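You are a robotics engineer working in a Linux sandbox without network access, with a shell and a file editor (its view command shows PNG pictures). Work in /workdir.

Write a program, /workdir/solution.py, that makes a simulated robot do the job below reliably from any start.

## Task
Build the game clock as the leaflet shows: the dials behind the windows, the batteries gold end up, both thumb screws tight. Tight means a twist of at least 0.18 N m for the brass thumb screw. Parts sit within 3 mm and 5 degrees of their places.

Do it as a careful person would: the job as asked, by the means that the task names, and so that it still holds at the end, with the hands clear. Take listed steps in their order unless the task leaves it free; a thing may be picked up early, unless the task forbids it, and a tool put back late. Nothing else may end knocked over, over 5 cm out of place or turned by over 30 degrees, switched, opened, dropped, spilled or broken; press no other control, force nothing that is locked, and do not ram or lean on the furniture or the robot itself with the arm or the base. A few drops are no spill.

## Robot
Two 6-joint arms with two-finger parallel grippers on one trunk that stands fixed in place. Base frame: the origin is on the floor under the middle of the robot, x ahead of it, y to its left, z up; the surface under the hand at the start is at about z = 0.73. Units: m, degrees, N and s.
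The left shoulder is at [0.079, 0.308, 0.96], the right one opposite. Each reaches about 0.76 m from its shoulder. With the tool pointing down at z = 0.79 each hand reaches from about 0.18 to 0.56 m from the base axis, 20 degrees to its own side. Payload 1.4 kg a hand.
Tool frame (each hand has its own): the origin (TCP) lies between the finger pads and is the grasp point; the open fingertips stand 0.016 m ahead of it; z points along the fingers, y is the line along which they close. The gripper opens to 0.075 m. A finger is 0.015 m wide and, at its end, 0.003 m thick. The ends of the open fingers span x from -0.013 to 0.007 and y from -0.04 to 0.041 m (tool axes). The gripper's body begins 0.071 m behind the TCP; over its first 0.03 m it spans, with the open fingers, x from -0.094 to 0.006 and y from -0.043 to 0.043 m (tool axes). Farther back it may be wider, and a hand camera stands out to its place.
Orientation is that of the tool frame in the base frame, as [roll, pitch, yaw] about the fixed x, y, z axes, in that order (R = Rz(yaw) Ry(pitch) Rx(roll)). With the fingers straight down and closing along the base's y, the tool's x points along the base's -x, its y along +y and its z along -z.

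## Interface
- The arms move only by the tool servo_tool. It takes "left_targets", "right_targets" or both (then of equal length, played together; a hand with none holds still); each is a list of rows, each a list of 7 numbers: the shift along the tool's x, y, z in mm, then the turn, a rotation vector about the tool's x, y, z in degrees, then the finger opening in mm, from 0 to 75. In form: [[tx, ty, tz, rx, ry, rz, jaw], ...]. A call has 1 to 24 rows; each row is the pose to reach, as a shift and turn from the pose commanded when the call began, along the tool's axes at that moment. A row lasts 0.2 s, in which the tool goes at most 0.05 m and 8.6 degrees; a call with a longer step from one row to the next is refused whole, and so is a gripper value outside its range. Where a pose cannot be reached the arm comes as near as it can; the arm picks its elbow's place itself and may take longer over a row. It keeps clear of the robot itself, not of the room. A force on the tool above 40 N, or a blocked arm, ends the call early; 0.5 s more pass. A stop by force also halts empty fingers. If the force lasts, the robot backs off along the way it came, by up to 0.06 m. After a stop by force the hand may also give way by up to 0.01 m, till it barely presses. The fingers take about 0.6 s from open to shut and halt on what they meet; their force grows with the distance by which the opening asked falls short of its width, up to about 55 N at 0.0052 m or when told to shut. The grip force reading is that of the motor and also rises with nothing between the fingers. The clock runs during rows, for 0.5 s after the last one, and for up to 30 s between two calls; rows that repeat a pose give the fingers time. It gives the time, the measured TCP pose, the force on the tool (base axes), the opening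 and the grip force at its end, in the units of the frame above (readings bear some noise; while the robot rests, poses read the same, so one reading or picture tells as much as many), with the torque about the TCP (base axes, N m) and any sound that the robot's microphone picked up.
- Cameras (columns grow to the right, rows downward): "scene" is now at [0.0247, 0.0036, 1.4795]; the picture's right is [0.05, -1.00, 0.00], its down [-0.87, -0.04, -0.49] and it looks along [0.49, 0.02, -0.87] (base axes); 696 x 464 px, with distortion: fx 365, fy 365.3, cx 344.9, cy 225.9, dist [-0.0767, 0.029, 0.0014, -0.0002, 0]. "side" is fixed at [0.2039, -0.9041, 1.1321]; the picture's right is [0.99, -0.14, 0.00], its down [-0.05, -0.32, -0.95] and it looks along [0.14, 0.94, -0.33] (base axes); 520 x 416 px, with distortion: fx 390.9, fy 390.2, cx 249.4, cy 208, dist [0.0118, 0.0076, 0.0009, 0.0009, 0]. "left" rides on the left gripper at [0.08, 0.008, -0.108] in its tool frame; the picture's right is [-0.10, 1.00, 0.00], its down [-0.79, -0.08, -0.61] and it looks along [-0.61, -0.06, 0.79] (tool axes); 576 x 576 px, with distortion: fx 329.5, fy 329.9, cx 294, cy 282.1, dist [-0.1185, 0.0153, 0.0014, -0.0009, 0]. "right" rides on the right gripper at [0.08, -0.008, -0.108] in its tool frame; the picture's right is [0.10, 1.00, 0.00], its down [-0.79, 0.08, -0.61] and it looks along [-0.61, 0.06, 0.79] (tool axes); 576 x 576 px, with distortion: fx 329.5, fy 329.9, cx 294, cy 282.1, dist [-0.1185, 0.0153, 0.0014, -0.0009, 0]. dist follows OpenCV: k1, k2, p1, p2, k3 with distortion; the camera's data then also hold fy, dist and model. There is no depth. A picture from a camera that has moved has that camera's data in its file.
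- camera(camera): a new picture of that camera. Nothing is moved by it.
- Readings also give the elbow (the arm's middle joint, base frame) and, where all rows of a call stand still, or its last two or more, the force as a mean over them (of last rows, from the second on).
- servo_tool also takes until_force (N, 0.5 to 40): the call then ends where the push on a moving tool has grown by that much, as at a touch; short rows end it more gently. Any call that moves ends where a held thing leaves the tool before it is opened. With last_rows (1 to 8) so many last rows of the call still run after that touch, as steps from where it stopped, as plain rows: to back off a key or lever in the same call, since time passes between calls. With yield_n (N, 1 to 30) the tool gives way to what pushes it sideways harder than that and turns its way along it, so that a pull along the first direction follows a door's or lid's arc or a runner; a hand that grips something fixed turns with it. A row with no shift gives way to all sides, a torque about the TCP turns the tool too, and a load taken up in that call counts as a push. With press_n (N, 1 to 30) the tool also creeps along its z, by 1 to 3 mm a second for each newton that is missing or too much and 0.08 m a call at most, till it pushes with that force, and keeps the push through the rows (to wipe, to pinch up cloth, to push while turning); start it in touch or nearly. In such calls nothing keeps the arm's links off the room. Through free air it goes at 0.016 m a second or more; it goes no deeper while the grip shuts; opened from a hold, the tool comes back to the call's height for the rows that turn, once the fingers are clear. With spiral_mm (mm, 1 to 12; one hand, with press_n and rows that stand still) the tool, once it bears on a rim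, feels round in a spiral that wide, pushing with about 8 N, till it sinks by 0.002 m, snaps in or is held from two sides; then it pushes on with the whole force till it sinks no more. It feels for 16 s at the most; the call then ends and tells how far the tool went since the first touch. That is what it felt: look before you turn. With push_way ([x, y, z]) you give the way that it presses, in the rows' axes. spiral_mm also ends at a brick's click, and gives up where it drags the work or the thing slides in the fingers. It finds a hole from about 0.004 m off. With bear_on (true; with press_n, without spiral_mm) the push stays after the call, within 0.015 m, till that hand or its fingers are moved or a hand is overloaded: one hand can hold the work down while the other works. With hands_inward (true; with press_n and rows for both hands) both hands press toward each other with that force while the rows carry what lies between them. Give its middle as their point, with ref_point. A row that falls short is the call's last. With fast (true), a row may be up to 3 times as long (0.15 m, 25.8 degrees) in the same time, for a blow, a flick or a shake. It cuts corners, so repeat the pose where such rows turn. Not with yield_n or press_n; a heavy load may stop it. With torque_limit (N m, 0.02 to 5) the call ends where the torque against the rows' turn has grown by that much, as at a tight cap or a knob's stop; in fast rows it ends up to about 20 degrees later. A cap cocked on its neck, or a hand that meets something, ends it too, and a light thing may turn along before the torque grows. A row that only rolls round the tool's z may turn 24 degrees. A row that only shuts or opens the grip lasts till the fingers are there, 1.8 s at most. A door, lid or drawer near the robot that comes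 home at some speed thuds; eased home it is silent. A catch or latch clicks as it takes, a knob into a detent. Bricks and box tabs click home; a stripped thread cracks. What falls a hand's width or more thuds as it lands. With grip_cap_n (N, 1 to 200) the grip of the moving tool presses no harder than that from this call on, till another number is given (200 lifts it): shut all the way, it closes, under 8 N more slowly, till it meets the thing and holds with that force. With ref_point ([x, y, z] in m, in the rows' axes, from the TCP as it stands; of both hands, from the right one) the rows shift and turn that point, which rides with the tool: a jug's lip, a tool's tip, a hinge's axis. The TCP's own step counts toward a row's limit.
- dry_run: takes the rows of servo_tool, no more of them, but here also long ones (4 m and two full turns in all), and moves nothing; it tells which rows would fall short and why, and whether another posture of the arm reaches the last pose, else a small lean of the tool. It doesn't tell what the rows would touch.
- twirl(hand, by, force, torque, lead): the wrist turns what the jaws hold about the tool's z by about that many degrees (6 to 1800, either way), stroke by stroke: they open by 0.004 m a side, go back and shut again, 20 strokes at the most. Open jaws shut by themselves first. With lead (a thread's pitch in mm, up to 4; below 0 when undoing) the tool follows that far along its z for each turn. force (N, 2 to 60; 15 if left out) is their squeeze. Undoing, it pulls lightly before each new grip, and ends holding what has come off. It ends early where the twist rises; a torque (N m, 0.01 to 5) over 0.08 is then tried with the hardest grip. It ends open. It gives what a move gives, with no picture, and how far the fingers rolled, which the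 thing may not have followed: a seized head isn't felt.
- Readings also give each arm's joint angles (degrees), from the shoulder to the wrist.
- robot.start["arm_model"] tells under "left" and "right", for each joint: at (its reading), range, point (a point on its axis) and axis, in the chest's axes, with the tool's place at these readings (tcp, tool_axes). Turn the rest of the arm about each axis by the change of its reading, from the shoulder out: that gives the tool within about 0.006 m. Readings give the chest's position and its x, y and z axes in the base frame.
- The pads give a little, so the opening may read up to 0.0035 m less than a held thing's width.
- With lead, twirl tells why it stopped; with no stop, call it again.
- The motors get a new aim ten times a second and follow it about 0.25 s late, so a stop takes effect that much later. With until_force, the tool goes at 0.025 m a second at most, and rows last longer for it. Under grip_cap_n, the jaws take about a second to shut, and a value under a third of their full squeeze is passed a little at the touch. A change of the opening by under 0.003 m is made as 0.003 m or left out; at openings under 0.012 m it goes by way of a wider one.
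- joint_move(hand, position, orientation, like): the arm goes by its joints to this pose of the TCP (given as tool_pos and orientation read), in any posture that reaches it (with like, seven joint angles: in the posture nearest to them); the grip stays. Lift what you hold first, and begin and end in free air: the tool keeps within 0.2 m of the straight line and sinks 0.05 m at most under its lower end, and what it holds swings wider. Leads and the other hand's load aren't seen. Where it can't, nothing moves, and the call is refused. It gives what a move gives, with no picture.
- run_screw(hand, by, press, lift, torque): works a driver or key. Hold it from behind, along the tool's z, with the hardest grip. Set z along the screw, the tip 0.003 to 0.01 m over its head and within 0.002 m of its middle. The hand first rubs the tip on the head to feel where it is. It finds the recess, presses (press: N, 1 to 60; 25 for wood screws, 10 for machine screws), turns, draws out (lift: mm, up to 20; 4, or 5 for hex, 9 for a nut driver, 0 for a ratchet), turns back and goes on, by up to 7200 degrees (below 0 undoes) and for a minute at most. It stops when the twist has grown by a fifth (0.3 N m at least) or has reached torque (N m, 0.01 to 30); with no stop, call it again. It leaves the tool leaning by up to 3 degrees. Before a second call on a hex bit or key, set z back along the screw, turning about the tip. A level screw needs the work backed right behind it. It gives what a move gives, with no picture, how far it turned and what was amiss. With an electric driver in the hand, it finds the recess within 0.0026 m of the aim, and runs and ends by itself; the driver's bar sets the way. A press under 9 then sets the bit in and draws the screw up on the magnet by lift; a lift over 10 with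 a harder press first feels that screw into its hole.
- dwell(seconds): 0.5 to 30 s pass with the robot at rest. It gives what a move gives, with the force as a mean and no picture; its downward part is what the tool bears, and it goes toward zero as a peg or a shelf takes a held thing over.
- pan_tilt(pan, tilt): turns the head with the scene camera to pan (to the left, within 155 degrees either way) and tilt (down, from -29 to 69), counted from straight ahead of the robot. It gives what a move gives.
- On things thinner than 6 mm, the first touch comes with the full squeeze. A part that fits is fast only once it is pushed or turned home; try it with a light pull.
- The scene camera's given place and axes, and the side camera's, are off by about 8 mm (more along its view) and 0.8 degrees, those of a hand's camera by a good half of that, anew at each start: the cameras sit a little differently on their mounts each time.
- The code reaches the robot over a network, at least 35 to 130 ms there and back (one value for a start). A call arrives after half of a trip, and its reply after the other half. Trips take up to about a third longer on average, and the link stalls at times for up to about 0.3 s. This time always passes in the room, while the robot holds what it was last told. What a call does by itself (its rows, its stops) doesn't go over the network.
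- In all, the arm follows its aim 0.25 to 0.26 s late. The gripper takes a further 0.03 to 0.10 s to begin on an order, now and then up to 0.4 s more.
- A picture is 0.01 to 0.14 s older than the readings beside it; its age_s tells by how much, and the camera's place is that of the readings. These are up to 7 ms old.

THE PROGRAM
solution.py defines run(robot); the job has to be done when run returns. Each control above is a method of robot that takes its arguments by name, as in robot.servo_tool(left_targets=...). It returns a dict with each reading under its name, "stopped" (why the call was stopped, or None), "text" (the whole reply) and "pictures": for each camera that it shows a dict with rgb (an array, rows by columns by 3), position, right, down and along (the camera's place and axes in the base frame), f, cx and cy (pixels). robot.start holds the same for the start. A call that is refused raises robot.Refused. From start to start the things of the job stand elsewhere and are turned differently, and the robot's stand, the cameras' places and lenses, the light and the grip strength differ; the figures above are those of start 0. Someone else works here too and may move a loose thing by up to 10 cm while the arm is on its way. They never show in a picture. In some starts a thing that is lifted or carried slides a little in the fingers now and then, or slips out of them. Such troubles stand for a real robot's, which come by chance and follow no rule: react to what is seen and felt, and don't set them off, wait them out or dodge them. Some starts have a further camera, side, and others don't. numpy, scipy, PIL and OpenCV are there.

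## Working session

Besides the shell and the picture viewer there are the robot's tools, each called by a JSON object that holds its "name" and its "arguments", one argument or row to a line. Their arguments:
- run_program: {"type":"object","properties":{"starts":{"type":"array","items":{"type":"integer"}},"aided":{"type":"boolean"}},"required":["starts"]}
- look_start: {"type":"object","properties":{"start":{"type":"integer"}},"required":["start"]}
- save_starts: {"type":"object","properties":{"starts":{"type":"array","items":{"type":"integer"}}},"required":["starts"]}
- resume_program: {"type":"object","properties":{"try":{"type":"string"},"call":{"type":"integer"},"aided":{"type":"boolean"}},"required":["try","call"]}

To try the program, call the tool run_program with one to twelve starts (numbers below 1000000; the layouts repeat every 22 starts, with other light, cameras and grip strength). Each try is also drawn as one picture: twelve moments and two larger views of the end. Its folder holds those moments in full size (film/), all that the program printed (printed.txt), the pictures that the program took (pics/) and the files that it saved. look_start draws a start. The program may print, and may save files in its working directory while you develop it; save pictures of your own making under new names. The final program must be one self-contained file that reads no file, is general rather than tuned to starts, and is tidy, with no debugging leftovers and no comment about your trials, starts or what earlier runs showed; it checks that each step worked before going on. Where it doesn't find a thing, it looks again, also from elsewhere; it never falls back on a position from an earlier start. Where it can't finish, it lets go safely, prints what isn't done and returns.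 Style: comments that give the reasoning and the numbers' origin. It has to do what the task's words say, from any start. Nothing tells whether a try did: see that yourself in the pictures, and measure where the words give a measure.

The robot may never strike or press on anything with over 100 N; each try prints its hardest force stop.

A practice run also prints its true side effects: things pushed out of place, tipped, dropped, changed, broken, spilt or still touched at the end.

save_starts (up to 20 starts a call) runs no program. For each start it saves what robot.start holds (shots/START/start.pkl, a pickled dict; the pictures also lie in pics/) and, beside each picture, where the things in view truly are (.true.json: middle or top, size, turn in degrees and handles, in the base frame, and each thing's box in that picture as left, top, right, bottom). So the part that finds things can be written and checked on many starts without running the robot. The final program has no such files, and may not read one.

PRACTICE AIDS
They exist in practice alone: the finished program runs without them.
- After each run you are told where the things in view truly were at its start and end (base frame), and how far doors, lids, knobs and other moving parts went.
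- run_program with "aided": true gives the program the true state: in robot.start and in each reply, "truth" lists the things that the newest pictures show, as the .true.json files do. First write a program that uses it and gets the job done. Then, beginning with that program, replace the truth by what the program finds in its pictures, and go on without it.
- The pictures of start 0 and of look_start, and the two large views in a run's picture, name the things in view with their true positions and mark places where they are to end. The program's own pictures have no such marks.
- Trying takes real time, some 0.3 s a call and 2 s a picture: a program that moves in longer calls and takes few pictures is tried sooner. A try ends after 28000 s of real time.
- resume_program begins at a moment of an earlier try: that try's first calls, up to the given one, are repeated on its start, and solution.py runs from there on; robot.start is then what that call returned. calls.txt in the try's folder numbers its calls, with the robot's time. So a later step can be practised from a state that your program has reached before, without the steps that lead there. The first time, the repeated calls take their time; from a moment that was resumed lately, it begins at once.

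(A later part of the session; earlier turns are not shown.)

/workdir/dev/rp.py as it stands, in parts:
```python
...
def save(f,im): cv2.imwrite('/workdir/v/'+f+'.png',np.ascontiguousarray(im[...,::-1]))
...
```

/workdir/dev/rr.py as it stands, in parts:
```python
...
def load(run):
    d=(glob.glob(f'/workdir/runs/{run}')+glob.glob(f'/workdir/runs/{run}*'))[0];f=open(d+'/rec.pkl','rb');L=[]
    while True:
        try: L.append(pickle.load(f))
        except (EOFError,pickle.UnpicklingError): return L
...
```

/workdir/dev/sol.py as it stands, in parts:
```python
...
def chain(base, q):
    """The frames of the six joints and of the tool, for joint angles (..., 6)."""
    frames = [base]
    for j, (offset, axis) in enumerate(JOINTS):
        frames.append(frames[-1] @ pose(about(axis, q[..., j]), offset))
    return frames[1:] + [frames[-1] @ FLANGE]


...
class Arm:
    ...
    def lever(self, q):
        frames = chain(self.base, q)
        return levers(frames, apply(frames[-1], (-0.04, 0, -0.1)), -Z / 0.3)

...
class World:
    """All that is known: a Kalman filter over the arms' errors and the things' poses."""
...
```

View /workdir/v/a.png

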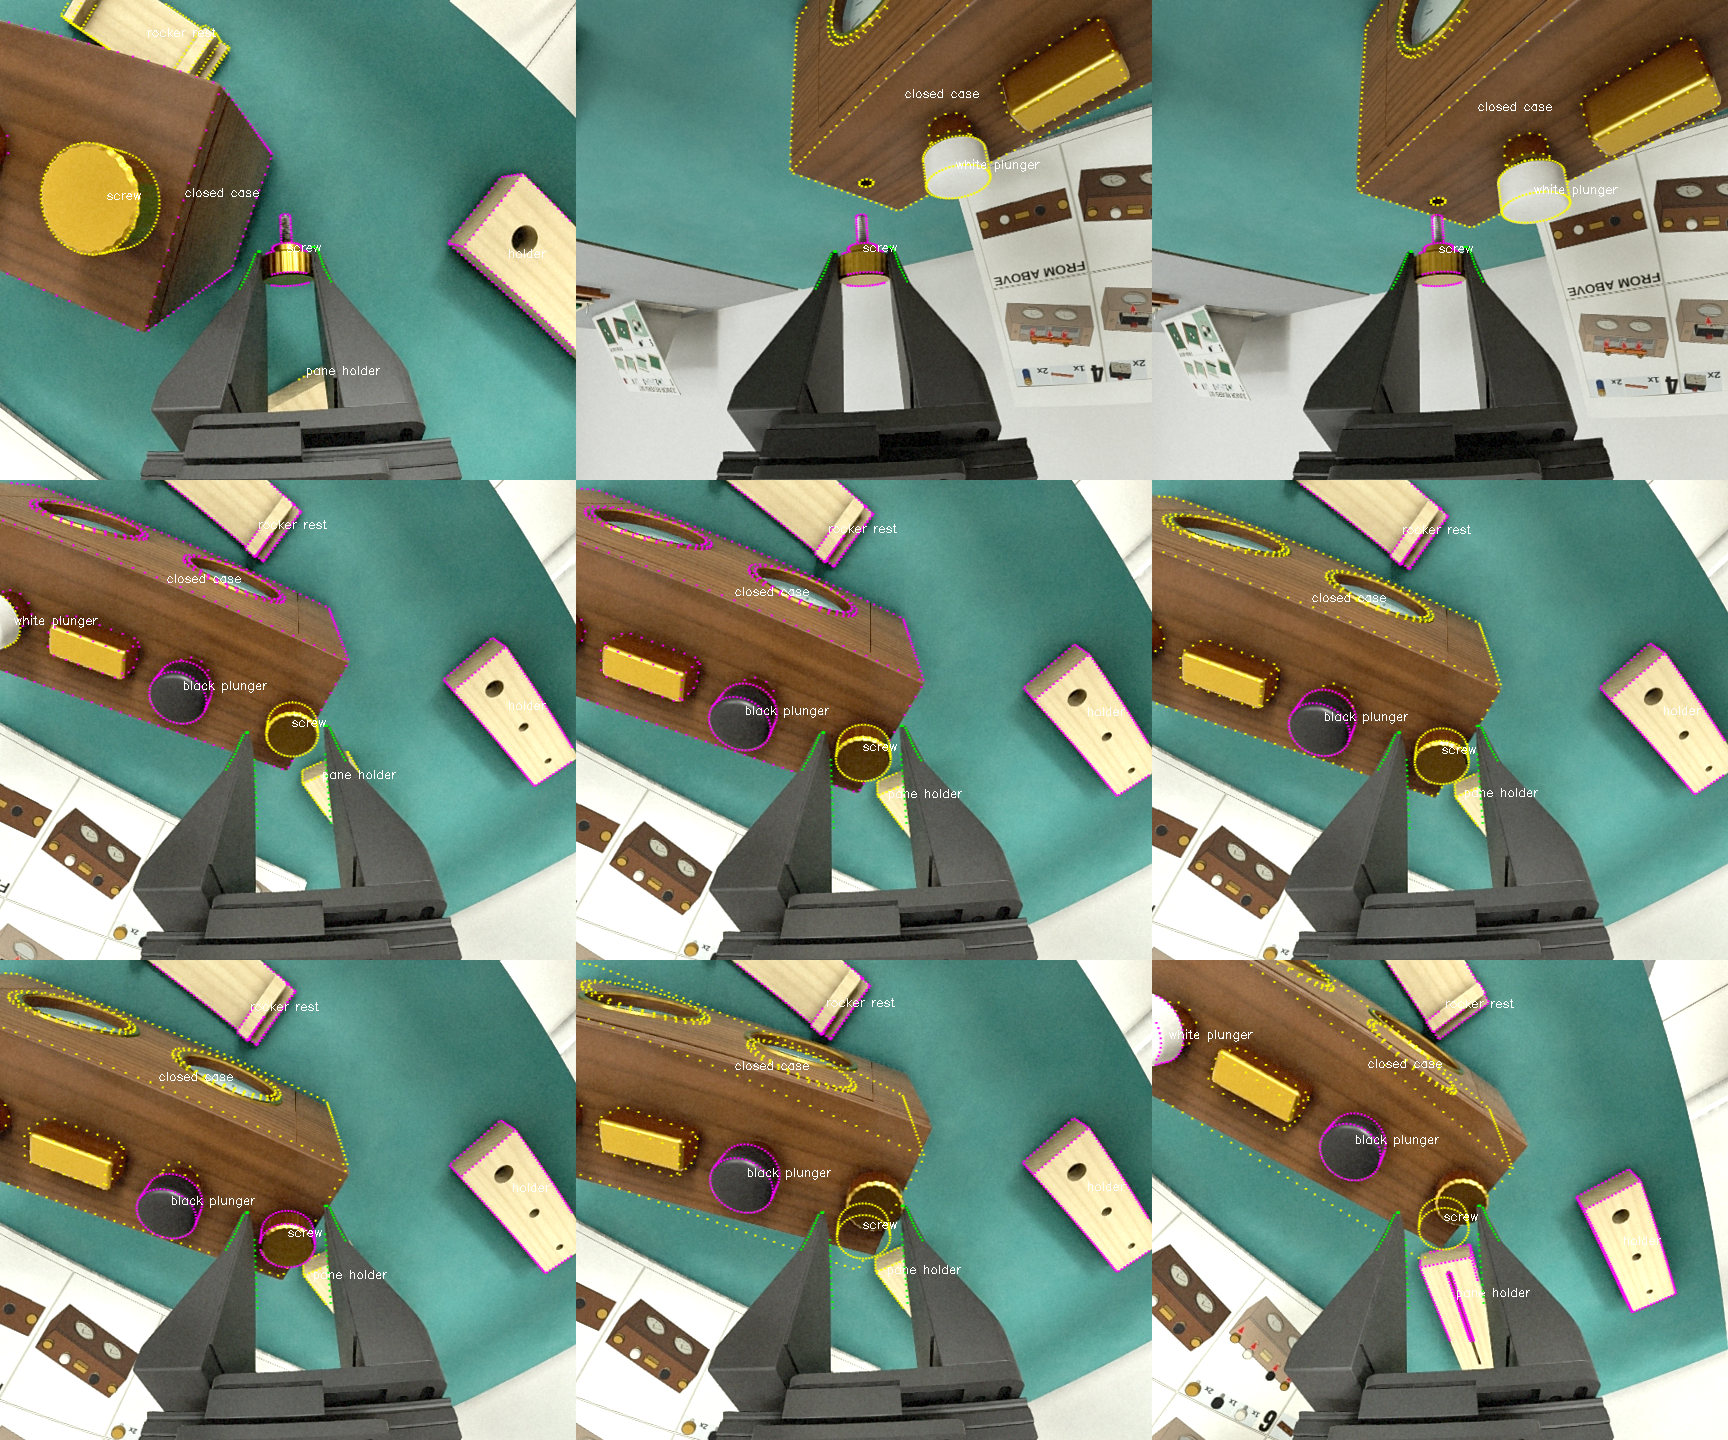

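```bash
cd /workdir/dev; sed -n 445,470p ../runs/031_start0/calls.txt | cut -c1-150; python - <<'E'
from rr import *
L=load('031_start0');n=0;w=World(L[0][1]);a=w.arms[0]
for x in L:
    if x[0]=='look': n+=1
    if x[0]=='follow' and 127<=n<130:
        _,nm,goal,aim,push,q,ld,free=x
        T=chain(a.base,np.array([goal,aim,q]))[-1]
        print(n,free,'short deg',(goal-q)/DEG,'mm',(T[2,:3,3]-T[0,:3,3])/MM,'push',push)
E
```

```text
445 868.4 s camera
446 870.5 s servo_tool
447 872.1 s servo_tool
448 881.1 s servo_tool
449 881.9 s servo_tool
450 883.3 s servo_tool
451 888.7 s servo_tool
452 889.5 s servo_tool
453 890.9 s servo_tool
454 898.3 s servo_tool
455 899.3 s servo_tool
456 900.6 s servo_tool
457 906.0 s servo_tool
458 906.8 s servo_tool
459 908.2 s servo_tool
460 915.6 s servo_tool
461 916.6 s servo_tool
462 918.0 s servo_tool
463 923.4 s servo_tool
464 924.2 s servo_tool
465 924.2 s camera
466 926.0 s servo_tool
467 933.0 s servo_tool
468 934.0 s servo_tool
469 935.3 s servo_tool
470 940.7 s servo_tool
127 False short deg [ 0.06 -0.12  0.39  0.02 -0.19 -0.15] mm [ 1.83 -0.88  0.62] push [-1.   1.   1.  -1.  -1.   0.9]
127 False short deg [-0.24  0.    0.47 -0.28  0.55 -0.59] mm [ 0.51 -0.55  1.58] push [-1. -1.  1. -1. -1. -1.]
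127 True short deg [-0.04 -0.36  0.53 -0.12 -0.64  0.07] mm [ 2.55  1.03 -0.71] push [ 1. -1.  1. -1.  1.  1.]
127 False short deg [-0.28  0.12 -0.07  0.4   0.62 -0.1 ] mm [ 1.07 -0.68  0.02] push [-1. -1.  1. -1. -1. -1.]
127 True short deg [-0.12  0.11 -0.12  0.2  -0.38  0.24] mm [ 1.16  1.63 -0.09] push [ 1. -1.  1. -1.  1.  1.]
127 False short deg [-0.31  0.28 -0.25  0.44  0.18  0.03] mm [1.67 0.82 0.64] push [-1. -1.  1. -1. -1. -1.]
127 True short deg [-0.13 -0.08  0.01  0.29 -0.16  0.15] mm [ 1.66  0.73 -0.68] push [ 1.   -1.    1.   -1.    0.99  1.  ]
128 False short deg [-0.41 -0.09 -0.06  0.16 -0.08 -0.23] mm [ 1.76  2.55 -0.82] push [-1. -1.  1. -1. -1. -1.]
128 True short deg [-0.12 -0.07  0.21 -0.02  0.12 -0.1 ] mm [ 1.21 -0.1   0.45] push [ 1.   -1.    1.   -1.    0.43  1.  ]
128 False short deg [-0.36  0.51 -0.67  0.59 -0.36  0.05] mm [1.94 3.11 0.89] push [-1.   -1.    1.   -1.    0.81 -1.  ]
128 True short deg [ 0.07 -0.48  0.75 -0.59  0.18 -0.09] mm [ 0.21 -1.3   0.07] push [ 1.   -1.    1.   -1.   -0.81  1.  ]
129 False short deg [-0.45  0.28 -0.54  0.23 -0.44  0.08] mm [ 1.48  4.58 -0.08] push [-1. -1.  1. -1. -1. -1.]
129 True short deg [-0.06  0.11 -0.22  0.19  0.2  -0.1 ] mm [-0.15 -0.1  -0.03] push [ 1.   -1.    1.   -1.   -0.66  1.  ]
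129 False short deg [-0.53  0.22 -0.29  0.55 -0.49  0.06] mm [3.89 3.53 0.52] push [-1.  -1.   1.  -1.   0.8 -1. ]
129 True short deg [ 0.09  0.14 -0.15  0.06 -0.02  0.05] mm [-0.65 -0.3   0.3 ] push [ 1.  -1.   1.  -1.  -0.8  1. ]
129 False short deg [-0.74  0.38 -0.62  0.41 -1.23  0.18] mm [4.49 7.73 0.84] push [-1.  -1.   1.  -1.   0.8 -1. ]
129 True short deg [ 0.09  0.1  -0.13  0.08 -0.02 -0.16] mm [-0.44 -0.5   0.11] push [ 1.  -1.   1.  -1.  -0.8  1. ]
```

```bash
cd /workdir/dev; cat > fl.py <<'E'
"""fl.py run lo hi : follow records between looks"""
from rr import *
L=load(sys.argv[1]);lo,hi=map(int,sys.argv[2:4]);n=0;w=World(L[0][1]);last={}
for x in L:
    if x[0]=='look':
        n+=1
        if lo<=n<=hi: print('look',n-1)
    if x[0]=='follow':
        _,nm,goal,aim,push,q,ld,free=x;a=w.arms[nm=='right']
        T=chain(a.base,np.array([goal,aim,q]))[-1]
        if lo<=n<=hi: print(nm[0],'F' if free else 'c','dq',(goal-last[nm])/DEG,'push',push.round(0),'lag',(aim-q)/DEG,'short',(goal-q)/DEG,'mm',(gap(T[0],T[2])[:3]/MM).round(1))
        last[nm]=q
E
python fl.py 031_start0 69 72; python fl.py 031_start0 113 116
```

```text
look 68
r F dq [  0.06   2.72  10.8  -13.24  -0.16   0.16] push [-0.  1.  1. -1. -1.  1.] lag [-0.05  0.91  0.61 -0.61 -0.26  0.42] short [ 0.04 -0.25  0.   -0.22  0.02 -0.08] mm [ 2.7 -0.8  1.6]
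look 69
r F dq [-0.09  2.07  2.16 -4.54  0.04 -0.01] push [-1.  1.  1. -1. -0.  1.] lag [-0.29  0.98  0.35 -0.68 -0.08  0.42] short [-0.06 -0.05 -0.26 -0.21  0.09 -0.01] mm [ 3.3 -0.   0.6]
look 70
r c dq [-0.06  1.08  0.33 -1.89  0.05 -0.05] push [-1.  1.  1. -1.  0.  0.] lag [-0.2   1.12  0.33 -1.13 -0.18  0.04] short [ 0.06  0.12 -0.19 -0.59 -0.14 -0.13] mm [ 2.8 -0.8 -0.8]
r F dq [ 0.05 -1.01 -0.79  1.13 -0.14 -0.14] push [-0. -1. -1.  1. -1. -1.] lag [-0.1  -1.13 -0.62  0.56 -0.32 -0.18] short [ 0.02 -0.01  0.23  0.2   0.08  0.29] mm [-2.5  0.1 -0.2]
r c dq [ 0.03  1.53 -0.31 -0.84 -0.05  0.2 ] push [-0.  1. -1. -1. -1.  1.] lag [-0.11  0.98 -0.18  0.12 -0.02  0.26] short [-0.06 -0.03  0.59  0.66  0.35 -0.22] mm [-7.   0.5 -0.6]
r F dq [-0.08 -1.57  1.13  1.68  0.36 -0.15] push [-1. -1.  1.  1.  1. -0.] lag [-0.15 -1.35  0.66 -0.    0.07 -0.26] short [ 0.09 -0.23  0.14 -0.43 -0.09 -0.12] mm [ 2.5 -1.1  1. ]
r c dq [ 0.06  1.03  0.49 -2.1   0.05 -0.1 ] push [-0.  1.  1. -1.  1. -1.] lag [-0.12  1.04  0.56 -1.26  0.23 -0.21] short [-0.04  0.03 -0.01 -0.72  0.1   0.16] mm [ 2.8 -0.3 -0.8]
r F dq [-0.01 -3.41 -2.48  5.07  0.18  0.09] push [-0. -1. -1.  1.  1. -1.] lag [-0.11 -2.11 -0.79 -0.47  0.08 -0.26] short [-0.03 -0.46  0.23 -0.56 -0.    0.1 ] mm [ 4.3 -0.   2.2]
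look 71
r F dq [  2.56 -24.02   3.08  35.66   6.12  10.35] push [ 1.  1. -1.  1.  1.  1.] lag [ 0.29  0.41 -0.03  0.01  0.2   0.57] short [ 0.05 -0.45  0.66 -0.07  0.07  0.09] mm [-1.8 -0.7  0.9]
look 112
l F dq [ -0.12   7.48   4.07 -11.1   -0.24  -0.42] push [-1.  1.  1. -1. -1.  1.] lag [-0.82  0.67  0.11 -0.16 -1.33  0.86] short [-0.31  0.11 -0.01  0.03 -0.09 -0.22] mm [-1.8  0.4 -1.4]
look 113
l F dq [-0.8   3.95 -0.19 -3.23 -0.02 -0.71] push [-1.  1. -1. -1. -1. -1.] lag [-0.88  0.48 -0.55 -0.5  -1.01  0.27] short [-0.25 -0.13  1.81 -0.31  0.26  0.01] mm [-4.  -7.4 -6.5]
look 114
l c dq [-0.27  1.57  1.6  -1.65  0.32 -0.3 ] push [-1.  1.  1. -1.  1. -1.] lag [-0.79  0.54  0.2  -0.19 -0.42  0.28] short [-0.08 -0.02  0.08  0.11 -0.7   0.02] mm [-2.5  0.8  0.1]
l F dq [-0.06 -1.6   0.06  1.7  -0.65  0.02] push [-1. -1.  1.  1. -1. -1.] lag [-0.78 -1.07 -0.08  0.41 -1.34  0.53] short [-0.07 -0.36 -0.2  -0.49 -0.16  0.2 ] mm [0.6 4.  2.6]
l c dq [-0.23  1.04 -0.02 -2.13 -0.24  0.38] push [-1.  1.  1. -1. -1.  1.] lag [-0.83  0.17 -0.01 -0.84 -1.07  1.22] short [-0.1  -0.38  0.18 -0.54  0.16  0.22] mm [0.5 1.9 1.2]
l F dq [ 0.09 -1.75 -0.01  1.06  0.22  0.12] push [-0. -1.  1.  1.  1.  1.] lag [-0.54 -1.47 -0.34  0.23 -0.2   0.97] short [-0.07 -0.63 -0.   -0.5  -0.48 -0.03] mm [-0.7  4.2  3.7]
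l c dq [-0.16  1.09 -0.45 -1.79 -0.47  0.07] push [-1.  1. -1. -1. -1.  1.] lag [-0.7   0.77 -0.45 -0.51 -1.33  0.9 ] short [ 0.04  0.21  1.56 -0.22 -0.09 -0.1 ] mm [-2.7 -7.6 -6.7]
l F dq [ 0.14 -1.48  1.98  1.05 -0.1  -0.19] push [ 0. -1.  1.  1. -1. -1.] lag [-0.44 -1.51 -0.21  0.09 -1.2   0.41] short [-0.13 -0.43 -0.26 -0.46  0.03  0.13] mm [0.7 4.1 2.9]
l c dq [-0.3   0.93  0.34 -2.47 -0.01  0.31] push [-1.  1.  1. -1. -1.  1.] lag [-0.8   0.59  0.04 -0.09 -0.87  0.89] short [-0.06  0.04  0.08  0.2   0.36 -0.1 ] mm [-0.2 -1.6 -0.8]
l F dq [ 0.03 -5.   -0.45  5.67  0.03 -0.02] push [-1. -1. -1.  1. -1.  1.] lag [-0.64 -1.56 -0.61  0.67 -1.23  0.74] short [ 0.   -0.27  1.42  0.25  0.03 -0.15] mm [-3.6 -6.8 -3.3]
look 115
l F dq [-35.5  -10.44  -9.81 -31.66  33.43 -36.28] push [-1. -1.  1. -1.  1. -0.] lag [-0.4  -0.74 -1.6   0.24  0.4   0.49] short [ 0.33  0.98 -1.5   0.58  0.27 -0.06] mm [ 3.1 -2.8 -3.4]
```

```bash
cd /workdir/dev; cat > lagdata.py <<'E'
from rr import *
def data(run):
    L=load(run);w=World(L[0][1]);last={};D=[]
    for x in L:
        if x[0]=='follow':
            _,nm,goal,aim,push,q,ld,free=x;a=w.arms[nm=='right']
            if nm in last: D.append(dict(run=run,arm=nm,goal=goal,aim=aim,push=push,q=q,load=ld,free=free,dq=goal-last[nm],lever=a.lever(q),jaw=0))
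            last[nm]=q
    return D
if __name__=='__main__':
    D=sum([data(r) for r in sys.argv[1:]],[]);pickle.dump(D,open('lag.pkl','wb'));print(len(D))
E
python lagdata.py 031_start0 031_start1 031_start4 031_start10 029_start0 029_start1 029_start4 029_start10; cat > lagplot.py <<'E'
from rr import *
D=pickle.load(open('lag.pkl','rb'))
ims=[]
for run,arm in (('031_start0','left'),('031_start0','right'),('031_start10','left')):
  row=[]
  for j in range(6):
    im=np.full((300,300,3),255,np.uint8);cv2.line(im,(0,150),(300,150),(200,200,200))
    for k in(-2,-1,1,2): cv2.line(im,(0,150-k*55),(300,150-k*55),(235,235,235))
    for d in D:
        if d['run']==run and d['arm']==arm and d['free'] and d['load']<1.5 and abs(d['push'][j])>.99 and abs(d['dq'][j])>2*DEG:
            x=d['q'][j]/DEG/100 if j in(0,5) else d['lever'][j]*(0.5 if j<3 else 2)
            cv2.circle(im,(int(150+x*140),int(150-(d['aim']-d['q'])[j]/DEG*55)),2,(255,0,0) if d['push'][j]>0 else (0,0,255),-1)
    cv2.putText(im,'J%d'%(j+1),(5,15),0,.5,(0,0,0));cv2.rectangle(im,(0,0),(299,299),(0,0,0));row.append(im)
  ims.append(np.hstack(row))
save('a',np.vstack(ims))
E
python lagplot.py
```

```text
2631
```

View /workdir/v/a.png

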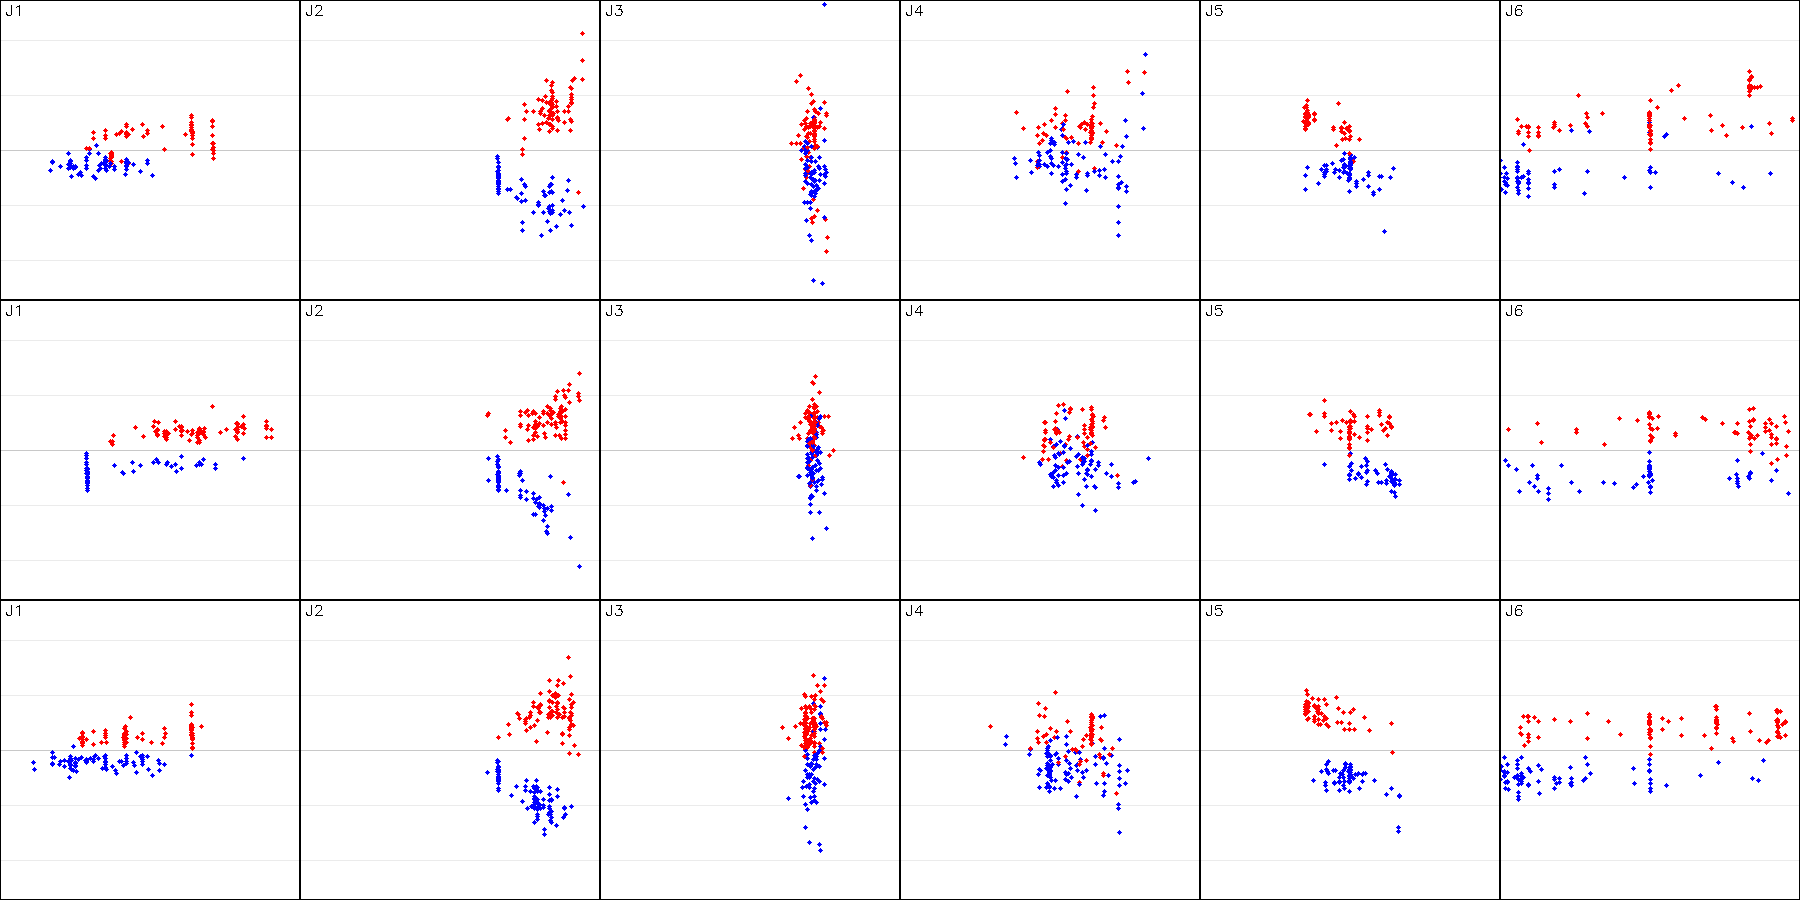

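```bash
cd /workdir/dev; cat > lagplot2.py <<'E'
from rr import *
D=pickle.load(open('lag.pkl','rb'))
ims=[]
for j in range(6):
    row=[]
    for run,arm in (('031_start0','left'),('031_start10','left')):
        im=np.full((220,900,3),255,np.uint8);cv2.line(im,(0,110),(900,110),(200,200,200))
        for k in(-2,-1,1,2): cv2.line(im,(0,110-k*40),(900,110-k*40),(235,235,235))
        S=[d for d in D if d['run']==run and d['arm']==arm][:220]
        for i,d in enumerate(S):
            if d['free'] and d['load']<1.5:
                cv2.circle(im,(i*4+5,int(110-(d['aim']-d['q'])[j]/DEG*40)),2 if abs(d['dq']).max()<15*DEG else 3,(255,0,0) if d['push'][j]>.99 else (0,0,255) if d['push'][j]<-.99 else (0,150,0),-1 if abs(d['dq']).max()<15*DEG else 1)
        cv2.putText(im,'J%d'%(j+1),(5,15),0,.5,(0,0,0));cv2.rectangle(im,(0,0),(899,219),(0,0,0));row.append(im)
    ims.append(np.hstack(row))
save('a',np.vstack(ims))
for run in('031_start0','031_start10'):
  S=[d for d in D if d['run']==run and d['arm']=='left']
  for i,d in enumerate(S):
    if d['free'] and np.abs((d['aim']-d['q'])[2:5]).max()>1.3*DEG and d['load']<1.5: print(run,i,(d['q']/DEG).round(0),(d['aim']-d['q'])/DEG,d['push'].round(0),(d['dq']/DEG).round(0))
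E
python lagplot2.py
```

```text
031_start0 2 [ -58.   62.  -62.  -31.    2. -107.] [-0.26 -0.78  2.64 -1.55 -0.31 -0.44] [-1.  1. -1. -1. -1. -1.] [-26.   5. -18. -20. -37. -38.]
031_start0 9 [ -7.  34. -21. -19.  19.  74.] [-0.4   1.27 -1.64  0.27  0.37  1.14] [-1.  1. -1. -1.  1.  1.] [-52.  50. -27.  -9.  19.  75.]
031_start0 15 [-43.  36. -21. -32. -11. -31.] [ 0.28 -0.09 -2.09  0.29 -0.84  0.74] [ 1. -0. -1. -1. -1.  1.] [ 0.  0. -1. -0. -1.  0.]
031_start0 16 [-43.  36. -21. -32. -11. -31.] [ 0.29  1.17 -1.83  0.11 -0.6  -0.01] [ 1.  1. -1. -1. -1. -0.] [ 0.  0. -0. -0. -0. -0.]
031_start0 32 [-37.  40. -28. -19.   7.  51.] [ 0.09 -0.01 -1.45  0.66 -0.04  0.7 ] [ 0. -0.  1. -1.  1.  1.] [ 0.  0.  1. -2.  0.  0.]
031_start0 33 [-37.  40. -22. -26.   7.  51.] [-0.    1.25 -1.31  0.46 -0.73 -0.3 ] [-0.  1.  1. -1. -1. -1.] [-0.  1.  6. -7. -0. -0.]
031_start0 42 [-18.  44. -28. -16. -21. -90.] [-0.44  1.23 -1.56  0.21 -0.46  0.09] [-1.  1. -1. -1. -1. -1.] [-63.  59. -33.  -7. -21. -90.]
031_start0 56 [ 28.  21.  29. -56.  -9. -56.] [-0.82 -0.08  1.36 -0.57 -0.58  0.59] [-1.  1.  1. -1. -1. -1.] [ -1.   7.  10. -16.  -0.  -0.]
031_start0 62 [-39.  38. -24. -23. -10. -51.] [-0.53  1.17 -2.37  1.06 -0.23  1.  ] [-1.  1. -1.  1. -1.  1.] [-66.  19. -55.  34.  -1.   5.]
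031_start0 71 [-58.  56. -30. -75.   6.   6.] [-0.33  2.12 -3.99  1.74  0.21  0.77] [-1.  1. -1. -1.  1.  1.] [-102.   72.  -37.  -63.    6.    5.]
031_start0 72 [-58.  63. -26. -84.   6.   6.] [-0.21  1.62 -2.22  1.03  0.51  0.74] [-0.  1.  1. -1.  1.  1.] [ 0.  7.  2. -9.  0.  0.]
031_start0 73 [-58.  66. -26. -87.   6.   6.] [ 0.1   1.28 -2.51  0.4   0.31  0.14] [ 1.  1. -1. -1.  1. -1.] [ 0.  3. -2. -3.  0. -0.]
031_start0 75 [-58.  65. -26. -88.   6.   6.] [-0.03 -0.65 -2.64  1.49  0.26  0.03] [ 1. -1. -1.  1.  1. -1.] [ 0. -1. -1.  2.  0. -0.]
031_start0 77 [-57.  66. -27. -88.   6.   6.] [-0.06 -0.86 -2.3   1.3   0.25  0.08] [ 1. -1. -1.  1.  1. -1.] [ 0. -1. -0.  1. -0. -0.]
031_start0 79 [-57.  63. -28. -84.   6.   5.] [-0.12 -1.02 -2.9   1.41  0.31  0.18] [ 1. -1. -1.  1.  1. -1.] [ 0. -5. -0.  5.  0. -0.]
031_start0 82 [-16.  39.  -7. -23. -31.  73.] [-0.24  0.37 -0.17 -0.19 -1.48  0.43] [ 1.  1.  1. -1. -1. -1.] [  4.   6.  11. -14. -14.  -6.]
031_start0 83 [-16.  40.  -6. -25. -32.  73.] [-0.43  0.28  0.38 -0.4  -1.58  1.18] [ 0.  1.  1. -1. -1.  1.] [-0.  0.  1. -2. -1.  0.]
031_start0 84 [-16.  40.  -6. -26. -32.  73.] [-0.35  0.29  0.46 -0.55 -1.79  1.17] [-0.  1.  1. -1. -1.  1.] [-0.  0.  1. -2. -1.  0.]
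031_start0 116 [-13.  52.  -8. -29. -22.  52.] [-0.82  0.67  0.11 -0.16 -1.33  0.86] [-1.  1.  1. -1. -1.  1.] [ -0.   7.   4. -11.  -0.  -0.]
031_start0 119 [-14.  56.  -8. -31. -22.  51.] [-0.78 -1.07 -0.08  0.41 -1.34  0.53] [-1. -1.  1.  1. -1. -1.] [-0. -2.  0.  2. -1.  0.]
031_start0 126 [-50.  41. -18. -61.  11.  15.] [-0.4  -0.74 -1.6   0.24  0.4   0.49] [-1. -1.  1. -1.  1. -0.] [-35. -10. -10. -32.  33. -36.]
031_start0 127 [-43.  49. -33. -55.   7.  10.] [ 0.03  1.3  -2.79  1.22 -0.07  0.25] [ 1.  1. -1.  1. -1. -1.] [  6.   9. -16.   7.  -3.  -5.]
031_start0 129 [-45.  46. -28. -57.   8.  12.] [ 0.02  1.27 -2.95  1.42 -0.17  0.29] [ 1.  1. -1.  1. -1. -1.] [ 11.  10. -17.   5.  -6.  -9.]
031_start0 130 [-49.  42. -18. -62.  11.  15.] [-0.47 -0.55 -1.85  0.54  0.4   1.08] [-1. -1.  1. -1.  1.  1.] [-4. -4.  9. -4.  3.  3.]
031_start0 131 [-49.  43. -17. -63.  11.  15.] [-0.42  1.47 -2.38  0.4   0.17  0.93] [-1.  1. -1. -1.  1.  1.] [-0.  1. -0. -1. -0.  0.]
031_start0 134 [-41.  51. -36. -43. -28. -43.] [-0.48  1.14 -2.43 -0.08 -0.82  0.35] [-1.  1. -1. -1. -1. -1.] [-86.  65. -39. -33. -28. -43.]
031_start0 135 [-41.  51. -33. -45. -28. -43.] [-0.56  1.15 -1.64  0.15 -0.71  0.69] [-1.  1.  1. -1. -1. -0.] [-0.  0.  1. -2. -0.  0.]
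031_start0 268 [ -57.   50.  -24.  -63.   43. -103.] [-0.32  0.53  0.18 -1.32  0.67 -0.78] [-1.  1. -1. -1.  1. -1.] [-55.  51. -42. -43.  40. -86.]
031_start10 9 [ -1.  53. -50.  -5. -11.  94.] [-0.36  1.27 -1.68  1.04 -0.42  0.7 ] [-1.  1. -1.  1. -1.  1.] [-31.  69. -57.   6. -11.  94.]
031_start10 67 [  2.  46.  -0. -21. -57.  59.] [ 0.29  0.87  0.2   0.09 -1.49  0.2 ] [ 1.  1.  1. -1. -1.  1.] [ 41. -15.  38.   7. -58.  24.]
031_start10 69 [  2.  47.   0. -23. -57.  60.] [-0.47  0.79 -0.88  0.24 -1.41  0.16] [-1.  1. -1. -1. -1.  1.] [-7.  6. -9. -6. -3. 11.]
031_start10 70 [  2.  48.   0. -23. -57.  59.] [-0.4   0.6  -0.32 -0.19 -1.3   0.16] [-1.  1. -1. -1. -1. -1.] [-0.  1.  0. -1. -1. -0.]
031_start10 153 [-53.  51. -51. -25.  21. -92.] [-0.4   1.68 -1.83  0.63  0.58 -0.14] [-1.  1. -1. -1.  1. -1.] [-83.  67. -57. -15.  22. -92.]
031_start10 155 [ -70.   55.  -55.  -22.    7. -102.] [-0.14  1.34 -1.72  0.61 -0.59 -0.58] [-1.  1. -1. -1. -1. -1.] [-38.   9. -33.  -4. -34. -15.]
031_start10 170 [-32.  46. -22. -18.  41. -87.] [-0.26  1.26 -1.42  0.84 -0.44  0.6 ] [-1.  1. -1.  1. -1.  1.] [-15.   5.  -9.  18.  -2.   8.]
031_start10 207 [ 11.  54. -56. -32.  -3.  22.] [-0.27  0.09  1.31 -1.5   0.73  0.26] [-1.  1. -1. -1.  1.  1.] [-19.  69. -60. -23.  -3.  22.]
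031_start10 245 [-45.  37. -41. -11.  22. -80.] [ 0.2  -1.28  1.35 -0.21  0.91  0.51] [ 1. -1.  1.  1.  1.  1.] [ 13. -25.  21.  21.  20.  28.]
```

View /workdir/v/a.png

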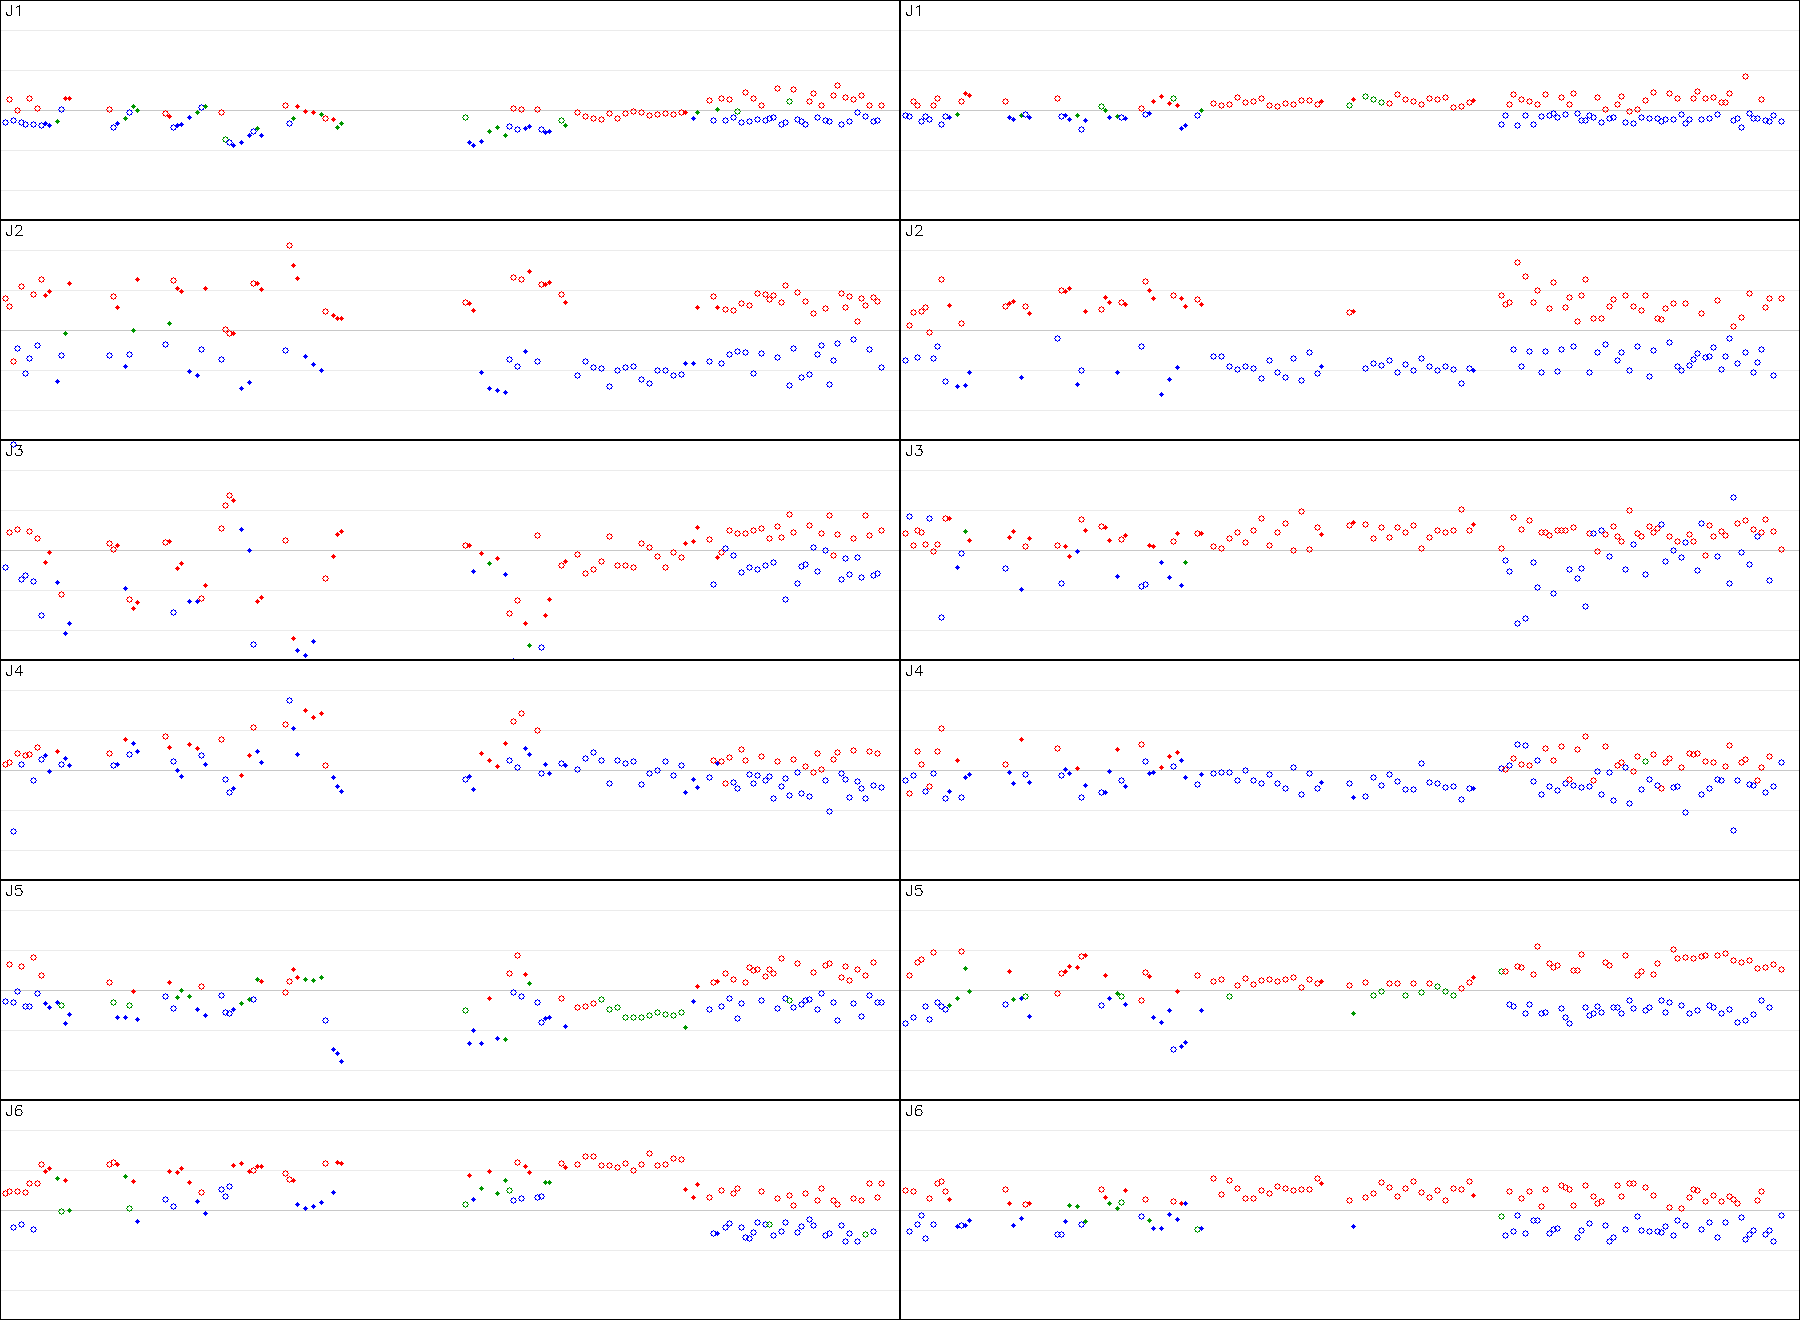

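```bash
cd /workdir/dev; grep -B1 -A1 joint_move ../runs/031_start0/calls.txt | head -40; python - <<'E'
from rr import *
L=load('031_start0');n=0
import collections,re
C=collections.Counter()
for r in ('031_start0','031_start1','031_start4','031_start10'):
  for x in load(r):
    if x[0]=='read':
        C[re.sub(r'[-\d.]+','#',x[1]['text'].split('time_s')[0])[:200]]+=1
for k,v in C.most_common(): print(v,repr(k))
print([x for x in L if x[0]=='read'][5][1])
E
```

```text
1 1.3 s joint_move
2 2.1 s joint_move
3 12.4 s servo_tool
--
68 174.4 s servo_tool
69 175.2 s joint_move
70 177.6 s servo_tool
--
248 519.8 s servo_tool
249 520.6 s joint_move
250 522.8 s servo_tool
--
537 1134.6 s servo_tool
538 1135.4 s joint_move
539 1136.8 s servo_tool
--
542 1143.6 s servo_tool
543 1144.4 s joint_move
544 1146.8 s servo_tool
2719 ''
{'stopped': None, 'text': "time_s: 24.2\nleft_tool_pos: [0.4386, 0.219, 0.9573]\nleft_orientation: [177.0, -43.8, 51.9]\nleft_contact_force: [-2.7, 2.7, 0.4]\nleft_ft_torque: [-0.03, -0.02, 0.03]\nleft_width: 0.0\nleft_grip_force: 41.8\nleft_joint angles: [34.2, 16.6, 0.0, 108.8, 46.8, 133.3, -98.2]\nleft_elbow: [0.1392, 0.2459, 1.213]\nright_tool_pos: [0.2516, -0.4122, 1.0748]\nright_orientation: [-179.7, 19.7, 150.0]\nright_contact_force: [1.2, 0.1, 0.8]\nright_ft_torque: [0.01, -0.06, 0.01]\nright_width: 0.0\nright_grip_force: 41.5\nright_joint angles: [-30.1, -15.1, 0.0, 95.3, 80.1, 90.3, 0.0]\nright_elbow: [0.0181, -0.2751, 1.2151]\nleft joints allow a turn about the tool's z of: [10.0, -230.0]\nchest position: [0.0001, -0.0, 0.9601]\nchest axes: [[1.0, 0.0, 0.0], [0.0, 1.0, 0.0], [0.0, 0.0, 1.0]]\nhead pan, tilt: [2.9, 60.8]", 'time_s': 24.2, 'left_tool_pos': [0.4386, 0.219, 0.9573], 'left_orientation': [177.0, -43.8, 51.9], 'left_contact_force':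 [-2.7, 2.7, 0.4], 'left_ft_torque': [-0.03, -0.02, 0.03], 'left_width': 0.0, 'left_grip_force': 41.8, 'left_joint angles': [34.2, 16.6, 0.0, 108.8, 46.8, 133.3, -98.2], 'left_elbow': [0.1392, 0.2459, 1.213], 'right_tool_pos': [0.2516, -0.4122, 1.0748], 'right_orientation': [-179.7, 19.7, 150.0], 'right_contact_force': [1.2, 0.1, 0.8], 'right_ft_torque': [0.01, -0.06, 0.01], 'right_width': 0.0, 'right_grip_force': 41.5, 'right_joint angles': [-30.1, -15.1, 0.0, 95.3, 80.1, 90.3, 0.0], 'right_elbow': [0.0181, -0.2751, 1.2151], "left joints allow a turn about the tool's z of": [10.0, -230.0], 'chest position': [0.0001, -0.0, 0.9601], 'chest axes': [[1.0, 0.0, 0.0], [0.0, 1.0, 0.0], [0.0, 0.0, 1.0]], 'head pan, tilt': [2.9, 60.8]}
```

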